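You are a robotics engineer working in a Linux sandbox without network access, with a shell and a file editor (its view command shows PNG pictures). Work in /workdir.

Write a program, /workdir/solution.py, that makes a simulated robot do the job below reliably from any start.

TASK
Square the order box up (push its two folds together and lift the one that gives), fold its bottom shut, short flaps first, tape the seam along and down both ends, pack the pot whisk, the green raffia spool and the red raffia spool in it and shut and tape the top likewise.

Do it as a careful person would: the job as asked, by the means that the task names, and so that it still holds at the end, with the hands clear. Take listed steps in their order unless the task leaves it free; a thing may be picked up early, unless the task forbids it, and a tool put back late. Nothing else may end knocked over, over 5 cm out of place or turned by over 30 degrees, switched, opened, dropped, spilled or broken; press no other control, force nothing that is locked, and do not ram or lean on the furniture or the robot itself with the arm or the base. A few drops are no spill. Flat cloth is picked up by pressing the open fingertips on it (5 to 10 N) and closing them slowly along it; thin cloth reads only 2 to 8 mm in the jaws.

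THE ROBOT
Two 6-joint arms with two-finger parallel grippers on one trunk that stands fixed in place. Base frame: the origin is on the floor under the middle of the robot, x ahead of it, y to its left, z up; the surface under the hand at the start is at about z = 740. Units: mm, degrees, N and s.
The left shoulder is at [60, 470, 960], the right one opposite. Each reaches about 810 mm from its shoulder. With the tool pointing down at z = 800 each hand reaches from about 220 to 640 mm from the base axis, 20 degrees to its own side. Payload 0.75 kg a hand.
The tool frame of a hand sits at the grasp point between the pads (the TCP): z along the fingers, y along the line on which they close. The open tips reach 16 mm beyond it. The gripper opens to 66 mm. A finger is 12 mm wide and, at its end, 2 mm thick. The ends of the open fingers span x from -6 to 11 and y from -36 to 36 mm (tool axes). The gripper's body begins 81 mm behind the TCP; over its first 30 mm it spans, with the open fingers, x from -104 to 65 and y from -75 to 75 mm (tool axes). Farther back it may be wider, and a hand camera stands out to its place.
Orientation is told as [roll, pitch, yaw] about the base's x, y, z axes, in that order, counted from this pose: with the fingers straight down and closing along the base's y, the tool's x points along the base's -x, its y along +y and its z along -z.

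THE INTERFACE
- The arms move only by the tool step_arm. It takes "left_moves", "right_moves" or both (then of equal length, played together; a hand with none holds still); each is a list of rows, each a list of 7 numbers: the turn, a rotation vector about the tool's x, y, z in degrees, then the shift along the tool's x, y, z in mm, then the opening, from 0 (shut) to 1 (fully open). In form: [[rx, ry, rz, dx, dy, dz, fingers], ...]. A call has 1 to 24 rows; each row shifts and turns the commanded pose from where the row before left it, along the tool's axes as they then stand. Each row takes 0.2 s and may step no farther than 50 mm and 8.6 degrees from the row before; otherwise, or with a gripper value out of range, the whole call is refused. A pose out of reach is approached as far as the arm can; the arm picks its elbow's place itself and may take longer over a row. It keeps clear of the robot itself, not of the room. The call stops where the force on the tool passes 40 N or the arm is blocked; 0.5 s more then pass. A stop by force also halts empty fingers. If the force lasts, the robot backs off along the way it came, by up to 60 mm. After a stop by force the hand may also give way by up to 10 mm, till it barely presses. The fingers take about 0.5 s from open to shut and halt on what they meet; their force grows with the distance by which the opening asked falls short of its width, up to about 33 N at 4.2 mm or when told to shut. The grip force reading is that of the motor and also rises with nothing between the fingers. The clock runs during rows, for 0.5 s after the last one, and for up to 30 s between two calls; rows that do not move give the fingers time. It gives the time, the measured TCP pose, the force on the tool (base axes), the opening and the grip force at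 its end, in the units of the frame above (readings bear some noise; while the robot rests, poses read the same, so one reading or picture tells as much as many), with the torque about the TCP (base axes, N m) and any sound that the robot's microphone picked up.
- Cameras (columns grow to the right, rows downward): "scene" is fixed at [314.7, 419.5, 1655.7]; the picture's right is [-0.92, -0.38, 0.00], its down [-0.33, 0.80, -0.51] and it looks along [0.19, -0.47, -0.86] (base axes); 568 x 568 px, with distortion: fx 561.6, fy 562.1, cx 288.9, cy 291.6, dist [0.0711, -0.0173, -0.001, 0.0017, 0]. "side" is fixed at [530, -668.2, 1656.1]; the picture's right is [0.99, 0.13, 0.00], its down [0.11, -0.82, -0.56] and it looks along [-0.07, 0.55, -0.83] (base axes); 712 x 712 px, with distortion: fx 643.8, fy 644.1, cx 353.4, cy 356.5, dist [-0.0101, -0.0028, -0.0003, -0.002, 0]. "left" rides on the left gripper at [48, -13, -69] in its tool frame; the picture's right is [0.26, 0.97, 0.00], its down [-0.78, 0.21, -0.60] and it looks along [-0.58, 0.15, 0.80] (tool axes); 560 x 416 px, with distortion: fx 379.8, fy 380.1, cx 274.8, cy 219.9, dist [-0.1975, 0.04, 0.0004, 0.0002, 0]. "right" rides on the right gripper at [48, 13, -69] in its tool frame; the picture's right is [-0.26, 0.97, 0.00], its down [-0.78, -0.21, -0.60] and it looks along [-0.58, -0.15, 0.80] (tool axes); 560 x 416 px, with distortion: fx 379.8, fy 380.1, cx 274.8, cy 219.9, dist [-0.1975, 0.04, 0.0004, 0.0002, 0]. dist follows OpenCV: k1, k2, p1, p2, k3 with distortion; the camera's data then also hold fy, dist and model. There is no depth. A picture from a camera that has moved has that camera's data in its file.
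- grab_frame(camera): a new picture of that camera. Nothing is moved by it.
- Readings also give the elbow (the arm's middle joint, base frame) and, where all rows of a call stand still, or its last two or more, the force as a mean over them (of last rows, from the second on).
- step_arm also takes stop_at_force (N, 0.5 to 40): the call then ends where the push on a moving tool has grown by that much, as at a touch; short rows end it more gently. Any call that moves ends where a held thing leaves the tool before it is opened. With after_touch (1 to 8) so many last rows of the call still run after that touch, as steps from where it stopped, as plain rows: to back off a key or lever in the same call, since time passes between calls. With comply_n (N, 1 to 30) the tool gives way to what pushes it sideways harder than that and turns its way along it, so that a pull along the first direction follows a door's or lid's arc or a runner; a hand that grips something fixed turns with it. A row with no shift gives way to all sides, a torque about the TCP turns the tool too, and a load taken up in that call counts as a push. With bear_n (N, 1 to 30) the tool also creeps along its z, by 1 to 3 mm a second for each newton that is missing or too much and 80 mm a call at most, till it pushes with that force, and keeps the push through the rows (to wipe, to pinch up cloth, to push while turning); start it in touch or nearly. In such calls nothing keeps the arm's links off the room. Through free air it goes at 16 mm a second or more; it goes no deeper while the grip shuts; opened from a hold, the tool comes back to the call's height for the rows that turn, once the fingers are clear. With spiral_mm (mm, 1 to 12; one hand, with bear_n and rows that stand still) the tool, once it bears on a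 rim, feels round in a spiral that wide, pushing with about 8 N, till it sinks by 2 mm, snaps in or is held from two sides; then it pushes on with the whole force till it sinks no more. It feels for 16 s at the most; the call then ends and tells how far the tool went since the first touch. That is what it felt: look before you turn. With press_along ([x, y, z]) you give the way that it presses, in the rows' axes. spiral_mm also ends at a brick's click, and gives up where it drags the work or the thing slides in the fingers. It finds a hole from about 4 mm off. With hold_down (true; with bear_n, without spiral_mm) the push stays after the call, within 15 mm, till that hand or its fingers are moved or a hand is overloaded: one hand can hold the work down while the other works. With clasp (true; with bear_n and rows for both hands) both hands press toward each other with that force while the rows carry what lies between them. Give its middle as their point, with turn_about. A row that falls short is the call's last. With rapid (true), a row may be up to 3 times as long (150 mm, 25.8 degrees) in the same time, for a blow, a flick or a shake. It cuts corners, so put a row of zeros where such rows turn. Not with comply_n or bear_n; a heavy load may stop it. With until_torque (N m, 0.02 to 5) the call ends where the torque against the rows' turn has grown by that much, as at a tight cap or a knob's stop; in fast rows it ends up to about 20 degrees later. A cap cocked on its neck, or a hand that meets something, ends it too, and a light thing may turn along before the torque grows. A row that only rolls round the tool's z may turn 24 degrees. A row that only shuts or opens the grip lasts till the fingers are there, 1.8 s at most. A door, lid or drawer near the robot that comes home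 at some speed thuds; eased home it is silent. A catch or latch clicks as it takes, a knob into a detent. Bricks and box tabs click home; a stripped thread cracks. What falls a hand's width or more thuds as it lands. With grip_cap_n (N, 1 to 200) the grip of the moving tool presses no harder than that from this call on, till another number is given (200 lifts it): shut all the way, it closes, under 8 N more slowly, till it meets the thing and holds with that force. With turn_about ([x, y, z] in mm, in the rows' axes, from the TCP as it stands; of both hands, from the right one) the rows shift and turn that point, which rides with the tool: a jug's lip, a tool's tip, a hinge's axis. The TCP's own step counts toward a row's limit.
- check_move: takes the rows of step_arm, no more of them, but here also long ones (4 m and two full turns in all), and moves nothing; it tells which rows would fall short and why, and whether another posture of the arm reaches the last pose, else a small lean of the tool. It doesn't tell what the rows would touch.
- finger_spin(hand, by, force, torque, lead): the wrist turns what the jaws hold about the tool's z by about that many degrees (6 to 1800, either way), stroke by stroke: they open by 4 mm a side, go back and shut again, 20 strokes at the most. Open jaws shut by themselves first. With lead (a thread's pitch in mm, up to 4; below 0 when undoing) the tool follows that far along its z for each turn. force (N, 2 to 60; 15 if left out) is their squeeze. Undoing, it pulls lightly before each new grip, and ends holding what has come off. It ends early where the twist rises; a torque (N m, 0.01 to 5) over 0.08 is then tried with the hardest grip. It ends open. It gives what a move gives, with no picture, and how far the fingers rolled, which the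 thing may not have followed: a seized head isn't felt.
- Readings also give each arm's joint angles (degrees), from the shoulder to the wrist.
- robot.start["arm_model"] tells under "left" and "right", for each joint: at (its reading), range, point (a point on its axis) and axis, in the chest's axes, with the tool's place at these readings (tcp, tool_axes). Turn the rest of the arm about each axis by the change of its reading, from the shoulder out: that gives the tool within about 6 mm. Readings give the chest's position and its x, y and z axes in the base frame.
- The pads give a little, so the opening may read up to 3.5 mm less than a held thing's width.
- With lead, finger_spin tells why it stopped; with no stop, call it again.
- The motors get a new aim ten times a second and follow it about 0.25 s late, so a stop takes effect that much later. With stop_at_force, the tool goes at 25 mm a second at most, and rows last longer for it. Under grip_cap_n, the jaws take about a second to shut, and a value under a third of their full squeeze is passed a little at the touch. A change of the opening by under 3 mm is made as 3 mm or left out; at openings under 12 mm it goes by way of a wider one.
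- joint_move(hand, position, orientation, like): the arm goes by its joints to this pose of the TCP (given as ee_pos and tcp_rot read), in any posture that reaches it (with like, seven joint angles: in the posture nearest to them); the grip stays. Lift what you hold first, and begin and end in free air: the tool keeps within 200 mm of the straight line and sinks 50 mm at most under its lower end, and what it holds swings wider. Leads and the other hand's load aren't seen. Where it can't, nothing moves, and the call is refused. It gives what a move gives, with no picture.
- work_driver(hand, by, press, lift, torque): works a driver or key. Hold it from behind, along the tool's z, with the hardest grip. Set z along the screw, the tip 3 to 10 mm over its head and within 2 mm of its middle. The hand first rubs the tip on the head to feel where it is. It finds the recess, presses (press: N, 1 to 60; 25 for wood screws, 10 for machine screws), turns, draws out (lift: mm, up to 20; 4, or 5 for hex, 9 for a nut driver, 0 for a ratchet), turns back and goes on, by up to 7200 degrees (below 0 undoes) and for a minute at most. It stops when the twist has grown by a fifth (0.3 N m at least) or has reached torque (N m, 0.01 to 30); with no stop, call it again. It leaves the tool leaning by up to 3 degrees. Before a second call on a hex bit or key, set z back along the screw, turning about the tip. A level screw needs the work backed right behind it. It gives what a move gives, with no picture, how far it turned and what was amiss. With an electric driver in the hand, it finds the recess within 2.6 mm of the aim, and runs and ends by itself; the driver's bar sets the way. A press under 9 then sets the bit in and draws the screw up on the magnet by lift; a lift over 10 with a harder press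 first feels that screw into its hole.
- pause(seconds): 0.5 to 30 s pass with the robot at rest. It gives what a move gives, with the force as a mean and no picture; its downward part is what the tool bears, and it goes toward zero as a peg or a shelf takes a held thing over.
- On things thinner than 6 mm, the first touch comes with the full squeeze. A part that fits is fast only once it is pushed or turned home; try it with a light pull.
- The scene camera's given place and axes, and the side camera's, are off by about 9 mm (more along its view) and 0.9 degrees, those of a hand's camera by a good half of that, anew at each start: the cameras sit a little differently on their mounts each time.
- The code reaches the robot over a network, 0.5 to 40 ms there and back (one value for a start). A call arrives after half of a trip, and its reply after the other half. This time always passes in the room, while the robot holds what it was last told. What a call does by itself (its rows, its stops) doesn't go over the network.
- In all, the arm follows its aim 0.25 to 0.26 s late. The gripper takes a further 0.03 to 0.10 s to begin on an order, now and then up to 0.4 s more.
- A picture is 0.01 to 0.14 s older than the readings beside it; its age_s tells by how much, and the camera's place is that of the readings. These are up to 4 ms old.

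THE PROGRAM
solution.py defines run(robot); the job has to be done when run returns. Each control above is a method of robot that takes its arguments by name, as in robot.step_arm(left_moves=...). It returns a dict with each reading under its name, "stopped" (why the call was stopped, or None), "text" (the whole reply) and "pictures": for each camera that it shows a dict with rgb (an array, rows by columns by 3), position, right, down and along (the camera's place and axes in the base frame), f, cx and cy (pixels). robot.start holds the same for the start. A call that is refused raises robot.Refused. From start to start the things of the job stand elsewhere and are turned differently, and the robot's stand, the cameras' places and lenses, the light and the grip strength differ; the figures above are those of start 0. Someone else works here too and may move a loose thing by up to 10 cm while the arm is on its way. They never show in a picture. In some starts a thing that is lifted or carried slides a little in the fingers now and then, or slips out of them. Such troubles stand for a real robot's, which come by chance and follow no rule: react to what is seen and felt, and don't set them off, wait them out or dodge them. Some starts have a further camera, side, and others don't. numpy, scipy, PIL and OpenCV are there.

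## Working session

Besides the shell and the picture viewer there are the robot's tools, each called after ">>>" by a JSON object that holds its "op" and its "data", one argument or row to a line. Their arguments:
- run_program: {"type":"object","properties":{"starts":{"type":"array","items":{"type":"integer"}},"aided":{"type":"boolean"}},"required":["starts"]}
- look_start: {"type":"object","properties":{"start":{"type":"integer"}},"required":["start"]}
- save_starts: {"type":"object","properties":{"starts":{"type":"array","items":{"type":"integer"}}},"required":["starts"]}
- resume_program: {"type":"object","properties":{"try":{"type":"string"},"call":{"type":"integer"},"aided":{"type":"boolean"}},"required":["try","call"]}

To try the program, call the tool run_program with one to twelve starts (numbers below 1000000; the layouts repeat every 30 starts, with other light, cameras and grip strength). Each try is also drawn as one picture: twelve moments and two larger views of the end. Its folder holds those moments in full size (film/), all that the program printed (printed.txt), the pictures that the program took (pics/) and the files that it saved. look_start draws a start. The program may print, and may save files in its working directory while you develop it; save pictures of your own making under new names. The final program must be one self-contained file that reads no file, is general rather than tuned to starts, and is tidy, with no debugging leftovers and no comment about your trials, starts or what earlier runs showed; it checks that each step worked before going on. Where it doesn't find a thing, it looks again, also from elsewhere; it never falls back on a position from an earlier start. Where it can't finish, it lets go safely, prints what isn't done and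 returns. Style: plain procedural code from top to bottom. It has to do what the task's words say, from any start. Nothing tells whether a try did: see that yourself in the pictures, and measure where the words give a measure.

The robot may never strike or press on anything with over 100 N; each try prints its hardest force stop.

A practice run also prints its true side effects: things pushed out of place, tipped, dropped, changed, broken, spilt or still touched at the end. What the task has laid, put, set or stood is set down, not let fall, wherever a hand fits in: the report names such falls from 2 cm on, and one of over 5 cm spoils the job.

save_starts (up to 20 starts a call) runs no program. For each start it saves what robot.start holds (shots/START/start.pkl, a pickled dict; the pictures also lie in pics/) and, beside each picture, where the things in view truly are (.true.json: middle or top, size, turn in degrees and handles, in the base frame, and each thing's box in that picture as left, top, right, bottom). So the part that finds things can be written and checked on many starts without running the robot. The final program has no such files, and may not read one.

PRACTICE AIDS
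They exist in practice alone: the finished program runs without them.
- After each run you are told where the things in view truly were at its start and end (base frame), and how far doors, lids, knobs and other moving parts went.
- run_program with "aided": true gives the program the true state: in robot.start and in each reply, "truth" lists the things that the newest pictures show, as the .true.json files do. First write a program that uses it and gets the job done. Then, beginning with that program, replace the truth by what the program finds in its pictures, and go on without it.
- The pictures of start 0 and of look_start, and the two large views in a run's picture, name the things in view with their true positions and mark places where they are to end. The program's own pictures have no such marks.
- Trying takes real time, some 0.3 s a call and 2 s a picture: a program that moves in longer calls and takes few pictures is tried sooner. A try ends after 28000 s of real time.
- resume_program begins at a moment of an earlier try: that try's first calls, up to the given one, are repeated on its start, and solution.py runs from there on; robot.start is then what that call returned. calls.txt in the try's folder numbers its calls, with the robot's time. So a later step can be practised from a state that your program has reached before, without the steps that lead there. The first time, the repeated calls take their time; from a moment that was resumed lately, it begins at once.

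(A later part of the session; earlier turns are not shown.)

```bash
cd /workdir && ls
```

```text
L
Y
Z
__pycache__
c1.py
c10.py
c11.py
c12.py
c2.py
c3.py
c4.py
c5.py
c6.py
c7.py
c8.py
c9.py
cal.pkl
calY.pkl
caldata.pkl
core.py
dat.py
dev.py
e1.py
e2.py
lib0.py
lib1.py
lib2.py
mk
o1.txt
off.py
old
pics
runs
s_flaps.py
s_long.py
s_short.py
see.py
shapes.py
sheet.py
shots
solution.py
start0
steps.py
t1.py
t2.py
t3.py
t4.py
t5.py
t6.py
truths.py
v
```

```bash
cd /workdir && cat core.py
```

```text
"""Squares up the order box, shuts and tapes its bottom, packs it, and shuts and tapes its top.

Units are mm, degrees and N. Places are in the robot's base frame.
"""
import re

import cv2
import numpy as np
from scipy import ndimage
from scipy.optimize import least_squares
from scipy.spatial.transform import Rotation

HANDS = ("left", "right")
X, Y, Z = np.eye(3)
ZERO = np.zeros(3)
TABLE, ALOFT = 740.0, 1065.0

# The arms: six joints each, from the shoulder to the wrist.
SHOULDER = {"left": np.array([60.0, 470, 960]), "right": np.array([60.0, -470, 960])}
MIRROR = {"left": -1, "right": 1}
LOWEST = np.array([-173, -102, 4, -173, -103, -173])
HIGHEST = np.array([173, 69, 176, 173, 124, 173])
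STIFFNESS = np.array([1.2, 5.5, 5.0, 1.2, 1.7, 1.2])  # N m per degree
FASTEST = np.array([9, 7, 7, 14, 12, 14])  # degrees a row
WRIST, REACH = 199.7, 588
TIP = np.array([4, 0, 15.5])
DOWN = np.diag([-1.0, 1, -1])

arm = {}    # per hand: the pose last commanded and what it was meant to achieve
state = {}  # the robot, its latest reply and what is known of the things
# How far each camera is shifted and turned on its mount, and how far each joint lies from its reading.
errors = {"left": np.zeros(12), "right": np.zeros(12), "scene": np.zeros(6)}


class Trouble(Exception):
    """A step could not be done."""


# ---------------------------------------------------------------- geometry

def vec(*parts):
    return np.array(parts, float)


def unit(v):
    return np.asarray(v, float) / np.linalg.norm(v)


def sin(degrees):
    return np.sin(np.radians(degrees))


def cos(degrees):
    return np.cos(np.radians(degrees))


def wrap(degrees, period=360):
    return (degrees + period / 2) % period - period / 2


def heading(degrees):
    return vec(cos(degrees), sin(degrees), 0)


def bearing(v):
    return np.degrees(np.arctan2(v[1], v[0]))


def spin(v):
    """The rotation matrix of a rotation vector."""
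    return cv2.Rodrigues(np.radians(v))[0]


def rotvec(R):
    return Rotation.from_matrix(R).as_rotvec(degrees=True)


def axes(z, x):
    """Axes with this z, and with x as near to the given one as can be."""
    z = unit(z)
    x = unit(x - z * (x @ z))
    return np.column_stack([x, np.cross(z, x), z])


def leaning(toward, degrees, x=None):
    """A tool that points down with its wrist leaning that way; its camera is on the side x."""
    return axes(-Z * cos(degrees) - toward * sin(degrees), toward if x is None else x)


def forward(hand, q):
    """The tool's place and axes at these joint angles."""
    side = MIRROR[hand]
    R = spin(Z * side * q[0]) @ spin(Y * q[1])
    p = SHOULDER[hand] + R @ vec(60, 0, 300)
    R = R @ spin(Y * q[2])
    p = p + R[:, 2] * 300
    R = R @ spin(Z * side * q[3]) @ spin(Y * q[4]) @ spin(Z * side * q[5])
    return p + R[:, 2] * WRIST, R


def stretch(hand, p, R):
    """The distance from the shoulder to the wrist; the arm is straight at 606."""
    return np.linalg.norm(p - R[:, 2] * WRIST - SHOULDER[hand])


def eased(hand, point, R, at):
    """The pose with the tool's point `at` at `point`, leaning toward the shoulder if the reach needs that."""
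    wrist, shoulder = -R @ (at + Z * WRIST), SHOULDER[hand] - point
    near, far = np.linalg.norm(wrist), np.linalg.norm(shoulder)
    if far > near + REACH:
        raise Trouble(f"{np.round(point)} is out of the {hand} hand's reach")
    if np.linalg.norm(wrist - shoulder) > REACH:
        angle = np.arccos(wrist @ shoulder / (near * far)) - np.arccos((near ** 2 + far ** 2 - REACH ** 2) / (2 * near * far))
        R = spin(unit(np.cross(wrist, shoulder)) * np.degrees(angle)) @ R
    return point - R @ at, R


def inverse(hand, p, R, near=None):
    """The joint angles for a pose, in the posture nearest to the given one or else with the wrist bent down."""
    w = p - R[:, 2] * WRIST - SHOULDER[hand]
    far, upper, side = np.linalg.norm(w), np.hypot(60, 300), MIRROR[hand]
    far = min(far, 604)
    slope = np.degrees(np.arctan2(np.hypot(w[0], w[1]), w[2]))
    lift = slope - np.degrees(np.arccos((upper ** 2 + far ** 2 - 9e4) / (2 * upper * far))) - 11.31
    fore = slope + np.degrees(np.arccos((9e4 + far ** 2 - upper ** 2) / (600 * far)))
    M = (spin(Z * bearing(w)) @ spin(Y * fore)).T @ R
    roll, twist = bearing(M[:, 2]), bearing((-M[2, 0], M[2, 1]))
    bend = np.degrees(np.arccos(np.clip(M[2, 2], -1, 1)))
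    both = [vec(side * bearing(w), lift, fore - lift, side * wrap(roll + flip), bend * cos(flip),
                side * wrap(twist + flip)) for flip in (0, 180)]
    if near is None:
        return both[int(abs(both[0][3]) > 140)]
    return min(both, key=lambda q: np.abs(q - near)[3:].sum())


def jacobian(hand, q):
    p, R = forward(hand, q)
    moved = [forward(hand, q + step) for step in np.eye(6) * 0.01]
    return np.array([np.r_[(p2 - p) / 1000, np.radians(rotvec(R2 @ R.T))] for p2, R2 in moved]).T / np.radians(0.01)


# ---------------------------------------------------------------- moving soft arms

def call(control, **arguments):
    reply = getattr(state["robot"], control)(**arguments)
    if "time_s" in reply:
        state["reply"] = reply
    state["heard"] += [line[6:].strip() for line in reply["text"].splitlines() if line.startswith("heard:")]
    return reply


def reading(hand):
    """The tool's place and axes, and the joint angles, as the motors tell them."""
    reply = state["reply"]
    p, R = vec(*reply[hand + "_ee_pos"]), Rotation.from_euler("xyz", reply[hand + "_tcp_rot"], True).as_matrix() @ DOWN
    return p, R, inverse(hand, p, R, np.delete(reply[hand + "_joint angles"], 2))


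def joints(hand):
    return reading(hand)[2] + errors[hand][6:]


def pose(hand):
    return forward(hand, joints(hand))


def fingertip(hand, at=TIP):
    p, R = pose(hand)
    return p + R @ at


def gap(hand):
    return state["reply"][hand + "_grip_width"]


def aim(point, R, push=ZERO, at=TIP, grip=None, loads=()):
    """A waypoint: the tool's point `at` is at `point` and pushes with `push`, while it also bears `loads`."""
    wrench = sum(np.r_[force, np.cross(R @ where / 1000, force)] for force, where in ((push, at), *loads))
    return {"point": point, "R": R, "at": at, "wrench": wrench, "grip": grip}


def aimed(hand, shift=ZERO, grip=None):
    """A waypoint, without any push, where the hand is now meant to be or that far from there."""
    p, R = forward(hand, arm[hand]["q"])
    return aim(p + R @ TIP + shift, R, grip=grip)


def above(way, height=ALOFT):
    """The waypoint without its push, and raised to that height."""
    return {**way, "point": vec(*way["point"][:2], max(height, way["point"][2])), "wrench": np.zeros(6)}


def forget(hand):
    """Takes the measured pose for the commanded one, as the robot does after a stop."""
    arm[hand].update(sent=reading(hand)[:2], q=joints(hand), wrench=np.zeros(6), slip=np.zeros(6))


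def command(hand, q, wrench, slip):
    """The pose to ask for, so that the joints reach q against their friction and a load."""
    p, R = forward(hand, q)
    out = np.hypot(*(p - R[:, 2] * WRIST - SHOULDER[hand])[:2]) / 1000
    lead = vec(0.08, 0.3 + 0.62 * out, 0.43, 0.18, 0.23, 0.16) * slip + vec(0, 0.35 - 1.3 * out, 0, 0, 0, 0)
    return forward(hand, q - errors[hand][6:] + lead + arm[hand]["trim"] + jacobian(hand, q).T @ wrench / STIFFNESS)


def leg(hand, start, ahead, count):
    """That many rows from one state of an arm straight to the first of the waypoints ahead."""
    goal = ahead[0]
    (p, R), at = forward(hand, start["q"]), goal["at"]
    p_end, R_end = eased(hand, goal["point"], goal["R"], at)
    swing, turn = inverse(hand, p_end, R_end) - start["q"], rotvec(R.T @ R_end)
    rows = [start]
    for part in np.arange(1, count + 1) / count:
        last, rough = rows[-1], start["q"] + swing * part
        turned = forward(hand, rough)[1] if np.abs(swing[3:]).max() > 80 else R @ spin(turn * part)
        q = inverse(hand, *eased(hand, (p + R @ at) * (1 - part) + goal["point"] * part, turned, at), rough)
        q = np.clip(q, LOWEST + errors[hand][6:], HIGHEST + errors[hand][6:])
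        wrench = start["wrench"] + (goal["wrench"] - start["wrench"]) * part
        slip = np.clip(last["slip"] + (q - last["q"]) * 4, -1, 1)
        grip = last["grip"] if goal["grip"] is None else goal["grip"]
        rows.append({"q": q, "wrench": wrench, "slip": slip, "grip": grip, "ahead": ahead,
                     "sent": command(hand, q, wrench, slip)})
    return rows[1:]


def steps(start, rows):
    """The rows as step_arm takes them."""
    out = []
    for before, row in zip([start] + rows, rows):
        (p, R), (p2, R2) = before["sent"], row["sent"]
        out.append([float(value) for value in (*rotvec(R.T @ R2), *(R.T @ (p2 - p)), row["grip"])])
    return out


def play(plan, **options):
    """Sends planned rows. Returns the row in which the robot stopped, if it did."""
    for first in range(0, len(next(iter(plan.values()))), 24):
        part = {hand: rows[first:first + 24] for hand, rows in plan.items()}
        reply = call("step_arm", **{hand + "_moves": steps(arm[hand], rows) for hand, rows in part.items()}, **options)
        stop = re.search(r"stopped in row (\d+)", reply["text"])
        done = min(max(int(stop[1]), 1), 24) if stop else 24
        for hand, rows in part.items():
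            arm[hand].update(rows[:done][-1])
        if reply["stopped"]:
            for hand in HANDS:
                forget(hand)
            return {hand: rows[:done][-1] for hand, rows in part.items()}
    return None


def route(ways, step, turn):
    """The rows that take the hands through their waypoints together."""
    plan = {hand: [arm[hand]] for hand in ways}
    for index in range(max(map(len, ways.values()))):
        count = 2
        for _ in range(8):
            legs = {hand: leg(hand, plan[hand][-1], way[min(index, len(way) - 1):], count) for hand, way in ways.items()}
            rows = np.array([steps(plan[hand][-1], legs[hand]) for hand in ways])
            turns, shifts = np.linalg.norm(rows[..., :3], axis=2), np.linalg.norm(rows[..., 3:6], axis=2)
            bends = np.abs(np.diff([[row["q"] for row in plan[hand][-1:] + legs[hand]] for hand in ways], axis=1))
            excess = max(turns.max() / 8.4, shifts.max() / 48, turns[:, -1].max() / turn, shifts[:, -1].max() / step,
                         (bends.max(axis=(0, 1)) / FASTEST).max())
            if excess <= 1:
                break
            count = min(int(count * excess) + 1, 120)
        else:
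            raise Trouble("no smooth way for the arm")
        for hand in ways:
            plan[hand] += legs[hand]
    return {hand: rows[1:] for hand, rows in plan.items()}


def move(step=30, turn=7, **ways):
    """Takes one hand or both through their waypoints, `step` mm and `turn` degrees a row at most.

    A stop relaxes both arms, so both then go on to their waypoints, more slowly."""
    ways = {hand: way if isinstance(way, list) else [way] for hand, way in ways.items()}
    for pace in (1, 0.5, 0.3):
        stopped = play(route(ways, step * pace, turn * pace))
        if not stopped:
            return
        ways = {hand: stopped.get(hand, arm[hand])["ahead"] for hand in HANDS}
    raise Trouble("an arm is blocked")


def both(pairs, **options):
    move(left=[pair[0] for pair in pairs], right=[pair[1] for pair in pairs], **options)


def rise(*hands):
    """Lifts the hands straight up, clear of everything."""
    move(**{hand: above(aimed(hand)) for hand in hands})


def hover(height=ALOFT, **ways):
    """Takes hands up and over to above their waypoints."""
    move(**{hand: [above(aimed(hand), height), above(way, height)] for hand, way in ways.items()})


def fingers(grip_cap_n=None, **openings):
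    """Sets the opening of one hand or both, in mm, and waits for the fingers."""
    play({hand: [{**arm[hand], "grip": min(width / 66, 1.0)}] for hand, width in openings.items()},
         **({"grip_cap_n": grip_cap_n} if grip_cap_n else {}))


def settle(*hands):
    """In free air, trims the command till the hands are read where they are meant to be."""
    for _ in range(3):
        plan = {}
        for hand in hands:
            own = arm[hand]
            miss = own["q"] - joints(hand)
            if np.linalg.norm(forward(hand, own["q"])[0] - pose(hand)[0]) > 2 and np.abs(miss).max() < 4:
                own["trim"] = np.clip(own["trim"] + np.clip(miss, -1.2, 1.2), -2.5, 2.5)
                slip = np.clip(own["slip"] + miss * 4, -1, 1)
                plan[hand] = [{"slip": slip, "grip": own["grip"], "sent": command(hand, own["q"], own["wrench"], slip)}]
        if not plan:
            return
        play(plan)


def wake(robot):
    """Gives each arm a known command, a little above where it stands."""
    state.update(robot=robot, reply=robot.start, heard=[], table={}, places={}, turned=False)
    for hand in HANDS:
        p, R, _ = reading(hand)
        p = p + Z * 25
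        call("joint_move", hand=hand, position=p.tolist(), like=state["reply"][hand + "_joint angles"],
             orientation=Rotation.from_matrix(R @ DOWN).as_euler("xyz", True).tolist())
        arm[hand] = {"grip": 1.0, "trim": np.zeros(6)}
        forget(hand)
        arm[hand].update(sent=(p, R), ahead=[aimed(hand)])
```

```bash
cd /workdir && cat see.py
```

```text
# ---------------------------------------------------------------- seeing

DARK, PLAIN, CARD, RED, GREEN, ORANGE = range(6)
CORNERS = np.array([[i, j, k] for i in (0, 1) for j in (0, 1) for k in (0, 1)])
MARGIN = 70
FINGER = ((14.7, (0.1, 9.7), (32.3, 33.7)), (-39.2, (-17.4, 21.6), (36.7, 54.3)))  # at two z: from and to in x and y


def look(camera):
    """A new picture without its distortion, with its pixels sorted by colour and the outlines of coloured things."""
    picture = call("grab_frame", camera=camera)["pictures"][camera]
    view = {"camera": camera, "place": picture["position"],
            "axes": np.column_stack([picture["right"], picture["down"], picture["along"]])}
    if camera in HANDS:
        p, R, q = reading(camera)
        sag = 0.38 * (np.cross(Z, R[:, 2]) @ jacobian(camera, q)[3:]) * [0, 0, 0, 1, 1, 0]
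        view.update(place=R.T @ (view["place"] - p), axes=R.T @ view["axes"], q=q + sag)
    lens = np.array([[picture["f"], 0, picture["cx"]], [0, picture.get("fy", picture["f"]), picture["cy"]], [0, 0, 1]])
    view["lens"] = lens + MARGIN * np.outer(X + Y, Z)
    size = [length + 2 * MARGIN for length in picture["rgb"].shape[1::-1]]
    maps = cv2.initUndistortRectifyMap(lens, vec(*picture.get("dist", [0] * 5)), None, view["lens"], size, cv2.CV_32FC1)
    rgb = cv2.remap(cv2.GaussianBlur(np.float32(picture["rgb"]), (0, 0), 0.9), *maps, cv2.INTER_LINEAR)
    red, green, blue = np.log(rgb + 4).transpose(2, 0, 1)
    warmth, yellow = red - green + 0.08 * green, green - blue + 0.1 * green  # the same in light and shade
    if camera not in state["table"]:
        x, y, _ = on_level(view, np.indices(size[::-1])[::-1].T, TABLE).T
        zone = (abs(x - 450) < 150) & (abs(y + 100) < 450)
        zone &= (green > np.percentile(green[zone], 96) - 0.2) & (rgb.max(axis=2) < 252)
        state["table"][camera] = [np.median(shade[zone]) for shade in (warmth, yellow, green)]
    warmth, yellow, light = (shade - table for shade, table in zip((warmth, yellow, green), state["table"][camera]))
    lit = rgb.max(axis=2) > 0.13 * np.exp(state["table"][camera][2])
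    colours = np.select([~lit, warmth > yellow + 0.3, (warmth < -0.15) & (yellow > 0.2), (yellow > 0.33) & (warmth > 0.2),
                         warmth > 0.07, light > -1.1], [DARK, RED, GREEN, ORANGE, CARD, PLAIN], DARK)
    coloured = ndimage.binary_dilation(cv2.medianBlur(np.uint8(colours > PLAIN), 5))
    clear = ~ndimage.binary_dilation(ndimage.binary_opening(colours == DARK, np.ones((4, 4))), iterations=4)
    return {**view, "colours": np.uint8(colours), "light": light, "outline": border(coloured, clear)}


def border(mask, clear):
    """Column and row of the points on the mask's edge, and whether each is clear of dark things that may hide more."""
    edges = [np.diff(mask, axis=axis) for axis in (0, 1)]
    return np.vstack([np.column_stack([np.argwhere(edge)[:, ::-1] + np.eye(2)[1 - axis] / 2, np.delete(clear, 0, axis)[edge]])
                      for axis, edge in enumerate(edges)])


def own_fingers(views):
    """A view in the tool's frame of the open fingers: they are what stays dark in a hand's pictures."""
    view = {key: value for key, value in views[0].items() if key != "q"}
    column, row = np.int32(view["lens"][:2, 2])
    bright = ndimage.label(np.sort([each["light"] for each in views], axis=0)[-2] > -0.75)[0]
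    middle = np.zeros(bright.shape, bool)
    middle[row - 140:row + 140, column - 230:column + 230] = True
    finger = np.array([[x, y, z] for z, xs, ys in FINGER for x in xs for y in ys])
    outline = border(ndimage.binary_fill_holes(bright == bright[row, column]), middle)
    return {**view, "outline": outline[outline[:, 2] > 0], "parts": [(DARK, finger), (DARK, finger * [1, -1, 1])]}


def standpoint(view):
    """The camera's place and axes when it took the picture."""
    error = errors[view["camera"]]
    p, R = forward(view["camera"], view["q"] + error[6:]) if "q" in view else (ZERO, np.eye(3))
    return p + R @ (view["place"] + error[:3]), R @ view["axes"] @ spin(error[3:6])


def on_level(view, pixels, height):
    """Where the rays through these pixels meet a level plane."""
    eye, R = standpoint(view)
    rays = np.insert(np.asarray(pixels, float), 2, 1, axis=-1) @ (R @ np.linalg.inv(view["lens"])).T
    return eye + rays * (height - eye[2]) / np.minimum(rays[..., 2:], -1e-3)


def silhouettes(view, parts):
    """The colour and the polygon in the picture of each convex part, the farthest first."""
    eye, R = standpoint(view)
    out = []
    for colour, points in sorted(view.get("parts", parts), key=lambda part: -np.linalg.norm(part[1].mean(axis=0) - eye)):
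        seen = (points - eye) @ R @ view["lens"].T
        pixels = seen[:, :2] / np.maximum(seen[:, 2:], 15)
        out.append((colour, pixels[cv2.convexHull(np.float32(pixels), returnPoints=False)[:, 0]]))
    return out


def outside(view, parts, outline):
    """How far each point of an outline lies outside the parts' silhouette; below 0 within it."""
    pixels, distance = outline[:, :2], np.full(len(outline), 1e3)
    for _, polygon in silhouettes(view, parts):
        sides = np.roll(polygon, -1, axis=0) - polygon
        normals = sides[:, ::-1] * [1, -1] / (np.hypot(*sides.T)[:, None] + 1e-9)
        distance = np.minimum(distance, (pixels @ normals.T - (polygon * normals).sum(axis=1)).max(axis=1))
    return distance


def match(views, parts):
    """Up to 1: how well the parts' colours are seen where they would be, and none just beside them."""
    score = area = 0
    for view in views:
        seen = view["colours"][::2, ::2]
        drawn = np.zeros(seen.shape, np.uint8)
        for colour, polygon in silhouettes(view, parts):
            cv2.fillConvexPoly(drawn, np.int32(polygon * 8), colour, shift=4)
        score -= np.count_nonzero((cv2.dilate(drawn, np.ones((9, 9))) > 0) & (cv2.dilate(drawn, None) == 0) & (seen > PLAIN))
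        seen, drawn = seen[drawn > 0], drawn[drawn > 0]
        weight = np.where(drawn == CARD, 1, 2)
        score += weight @ ((seen == drawn) * 1.0 - (seen == PLAIN) - 0.3 * ((seen > PLAIN) & (seen != drawn)))
        area += weight @ np.where(seen == DARK, 0.25, 1)
    return score / (area + 20)


def fit(views, shape, guess, spread, reach=(30, 10, 4)):
    """The numbers, within about `spread` of the guess, with which shape(*numbers) has the outlines seen."""
    change = np.zeros(len(guess))
    for limit in reach:
        parts = shape(*(guess + change * spread))
        near = [view["outline"][np.abs(outside(view, parts, view["outline"])) < limit * 1.5] for view in views]
        near = [points[::len(points) // 300 + 1] for points in near]

        def misses(change):
            parts = shape(*(guess + change * spread))
            miss = np.concatenate([outside(view, parts, points) for view, points in zip(views, near)]) / (limit / 3)
            miss = np.where(np.vstack(near)[:, 2], miss, np.maximum(miss, 0))
            return np.r_[np.sign(miss) * np.sqrt(np.log1p(miss ** 2)) * 0.3, change]
        change = least_squares(misses, change, max_nfev=12, xtol=1e-4, ftol=1e-3).x
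    return guess + change * spread


def best(views, shape, guesses, spread):
    """The match and the numbers of the best fit from the likeliest guesses."""
    likeliest = sorted(guesses, key=lambda guess: -match(views, shape(*guess)))[:2]
    fits = [fit(views, shape, vec(*guess), vec(*spread[:len(guess)])) for guess in likeliest]
    return max([(match(views, shape(*numbers)), numbers) for numbers in fits], key=lambda pair: pair[0])


def block(corner, *edges):
    return corner + CORNERS @ np.array(edges)


def cylinder(start, end, radius, end_radius=None):
    ring = np.array([heading(angle) for angle in range(0, 360, 18)]) @ axes(end - start, vec(0.3, 0.1, 0.9)).T
    return np.vstack([start + ring * radius, end + ring * (end_radius or radius)])


def box_parts(middle, u, w, corner, near=(0, 0, 0, 0), far=(0, 0, 0, 0)):
    """The box with its long walls along u. The left, right, front and back flaps on the side w are `near`."""
    n = np.cross(w, u)
    across = u * cos(corner) + n * sin(corner)
    walls, flaps = [], []
    for index, side in enumerate((-1, 1, -1, 1)):
        centre, along, out, width, height, flap, length = (
            (middle + side * u * 137.5, across, side * np.cross(across, w), 75, 57, 69, 74) if index < 2 else
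            (middle + side * across * 75, u, side * n, 138, 61, 134, 75.5))
        walls.append(block(centre - along * width - w * height, along * 2 * width, w * 2 * height, out * 3.5))
        for end, angle in ((w, near[index]), (-w, far[index])):
            flaps.append(block(centre + end * height - along * flap, along * 2 * flap,
                               (end * cos(angle) - out * sin(angle)) * length, (out * cos(angle) + end * sin(angle)) * 3.5))
    return [(CARD, points) for points in (np.vstack(walls), *flaps)]


def lying_box(x, y, yaw, corner=1.6):
    u = heading(yaw)
    return box_parts(vec(x, y, TABLE + 3.5 + 75 * sin(corner)), u, np.cross(u, Z), corner)


def standing_box(x, y, yaw, corner, *flaps):
    """The box on its open top flaps, or on its shut bottom once it is turned over."""
    middle, lower = (vec(x, y, TABLE + 64.5), [90] * 4) if state["turned"] else (vec(x, y, TABLE + 136), [0] * 4)
    return box_parts(middle, heading(yaw), Z, corner, flaps, lower)


def spool(colour, x, y, yaw=None):
    """A raffia spool that stands, or lies with its axis that way."""
    axis = Z if yaw is None else heading(yaw)
    middle = vec(x, y, TABLE + (28 if yaw is None else 26))
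    return [(shade, cylinder(middle + axis * start, middle + axis * end, radius))
            for shade, start, end, radius in ((CARD, -28, -25, 26), (colour, -25, 25, 23.5), (CARD, 25, 28, 26))]


def whisk(x, y, yaw):
    """The pot whisk, with its bound end that way."""
    middle, axis = vec(x, y, TABLE + 24), heading(yaw)
    return [(colour, cylinder(middle + axis * start, middle + axis * end, *radii)) for colour, start, end, *radii in
            ((CARD, -123, 62, 23, 19), (RED, 62, 76, 23), (GREEN, 76, 105, 22), (CARD, 105, 123, 18))]


def gun_parts(origin, R):
    """The tape gun. Its x points to the nose and its z along the roll's axis."""
    parts = ((ORANGE, cylinder(vec(35, 5, -24), vec(35, 5, 24), 54)), (RED, cylinder(vec(35, 5, 24), vec(35, 5, 26), 36)),
             (RED, block(vec(-153, -28, -15), X * 125, Y * 21.6, Z * 30)),
             (ORANGE, block(vec(146, -56, -24), vec(-69, 95, 0), vec(-1, -1, 0), Z * 48)))
    return [(colour, origin + points @ R.T) for colour, points in parts]


def lying_gun(x, y, yaw):
    return gun_parts(vec(x, y, TABLE + 29), spin(Z * yaw))


# Each loose thing's shape, a colour that gives it away, and where that colour lies on it.
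THINGS = {"pot whisk": (whisk, GREEN, X * 90),
          "green raffia spool": (lambda *place: spool(GREEN, *place), GREEN, ZERO),
          "red raffia spool": (lambda *place: spool(RED, *place), RED, ZERO),
          "tape gun": (lying_gun, RED, X * 35)}
GOODS = list(THINGS)[:3]


def handler(name):
    return "left" if name in GOODS else "right"


def recognise(views, name):
    """The match and the place of a thing on the table."""
    shape, colour, mark = THINGS[name]
    patches = []
    for view in views:
        _, _, sizes, middles = cv2.connectedComponentsWithStats(np.uint8(view["colours"] == colour))
        patches += list(on_level(view, middles[1:][sizes[1:, 4] > 25], TABLE + 35))
    found = [(0, None)]
    for patch in patches:
        if 150 < patch[0] < 750 and -250 < patch[1] * -MIRROR[handler(name)] < 850:
            guesses = [(*(patch - spin(Z * yaw) @ mark)[:2], yaw) for yaw in range(0, 360, 12 if mark.any() else 45)]
            guesses += [] if mark.any() else [patch[:2] + (dx, dy) for dx in (-15, 0, 15) for dy in (-15, 0, 15)]
            found.append(best(views, shape, guesses, (25, 25, 30)))
    return max(found, key=lambda pair: pair[0])


def calibrate(views, box):
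    """Finds the flat box and, from how it looks from many sides, the errors of the cameras and the joints."""
    def shape(x, y, yaw, *rest):
        errors["left"], errors["right"], errors["scene"] = np.split(vec(*rest), (12, 24))
        return lying_box(x, y, yaw)
    own = [4, 3, 6, 0.35, 0.35, 0.35, 1, 0.7, 0.7, 2.5, 1.7, 2.5]
    spread = vec(50, 50, 10, *own, *own, 9, 9, 9, 1, 1, 1)
    fingers_seen = [own_fingers([view for view in views if view["camera"] == hand]) for hand in HANDS]
    numbers = fit(views + fingers_seen, shape, np.r_[box, np.zeros(30)], spread, (45, 15, 6, 3))
    shape(*numbers)
    return numbers[:3]


def gaze(hand, eye, target, roll=0):
    """A waypoint that puts the hand's camera at `eye` and has it look at `target`."""
    along = unit(target - eye)
    R = spin(along * roll) @ axes(along, -Z) @ axes(vec(-0.58, -0.15 * MIRROR[hand], 0.8), X).T
    return aim(eye, R, at=vec(48, 13 * MIRROR[hand], -69), grip=1)


def viewpoint(hand, target, back, aside, height, roll):
    """A view of the target from that far back toward the hand's shoulder and that far to the side."""
    out = (target - SHOULDER[hand])[:2]
    radius = np.clip(np.linalg.norm(out) - back, 260, 500)
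    eye = SHOULDER[hand] + heading(bearing(out) + np.degrees(aside * MIRROR[hand] / radius)) * radius
    return gaze(hand, vec(*eye[:2], height), target, roll * MIRROR[hand])


def overview(hand, attempt=0):
    """A view of the hand's side of the table; each attempt has another."""
    back, aside = ((220, 0), (280, 170), (200, -170))[attempt % 3]
    return viewpoint(hand, vec(450, 170 if hand == "left" else -480, TABLE), back, aside, 1150, 0)


def survey():
    """Finds the flat box, and on it the errors of the cameras and the joints."""
    for attempt in range(3):
        hover(**{hand: overview(hand, attempt) for hand in HANDS})
        views = [look(camera) for camera in ("scene", *HANDS)]
        guesses = [(x, y, yaw) for x in range(300, 660, 40) for y in range(-460, 80, 40) for yaw in range(-126, -50, 12)]
        _, box = best(views, lying_box, guesses, (50, 50, 10))
        for hand in HANDS:
            for view in ((300, 0, 1100, 0), (150, -200, 1130, -50), (80, 0, 1140, 80), (150, 200, 1130, 50)):
                move(**{hand: viewpoint(hand, vec(*box[:2], TABLE), *view)})
                views.append(look(hand))
            move(**{hand: overview(hand)})
        known = {hand: errors[hand][6:].copy() for hand in HANDS}
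        box = calibrate(views, box)
        for hand in HANDS:
            arm[hand]["q"] = arm[hand]["q"] + errors[hand][6:] - known[hand]
        if min(match([view], lying_box(*box)) for view in views[3:]) > 0.75:
            return box
    raise Trouble("the flat box is not to be seen")


def seek(*names):
    """Looks over the table for these things, all of one hand's side, and notes their places."""
    hand, missing = handler(names[0]), list(names)
    for attempt in range(3):
        hover(**{hand: overview(hand, attempt)})
        views = [look("scene"), look(hand)]
        for name in missing[:]:
            score, place = recognise(views, name)
            if score > 0.38:
                state["places"][name] = place
                missing.remove(name)
        if not missing:
            break
    return missing


def find_box(shape, *expected):
    """Looks at the box from both hands. Returns its x, y, yaw, corner and what else the shape takes."""
    expected = vec(*expected)
    target = shape(*expected)[0][1].mean(axis=0)
    for back, aside in ((330, 0), (270, 170), (270, -170)):
        hover(**{hand: viewpoint(hand, target, back, aside, 1150, 0) for hand in HANDS})
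        views = [look(camera) for camera in ("scene", *HANDS)]
        for wide in (0, 3):
            span = range(-wide, wide + 1)
            shifts = [np.r_[x * 35, y * 35, yaw * 10, expected[3:] * 0] for x in span for y in span for yaw in span]
            score, box = best(views, shape, expected + shifts, (30, 30, 10, 12, 20, 20, 20, 20))
            if score > 0.8:
                return box
    raise Trouble("the box does not look as it should")
```

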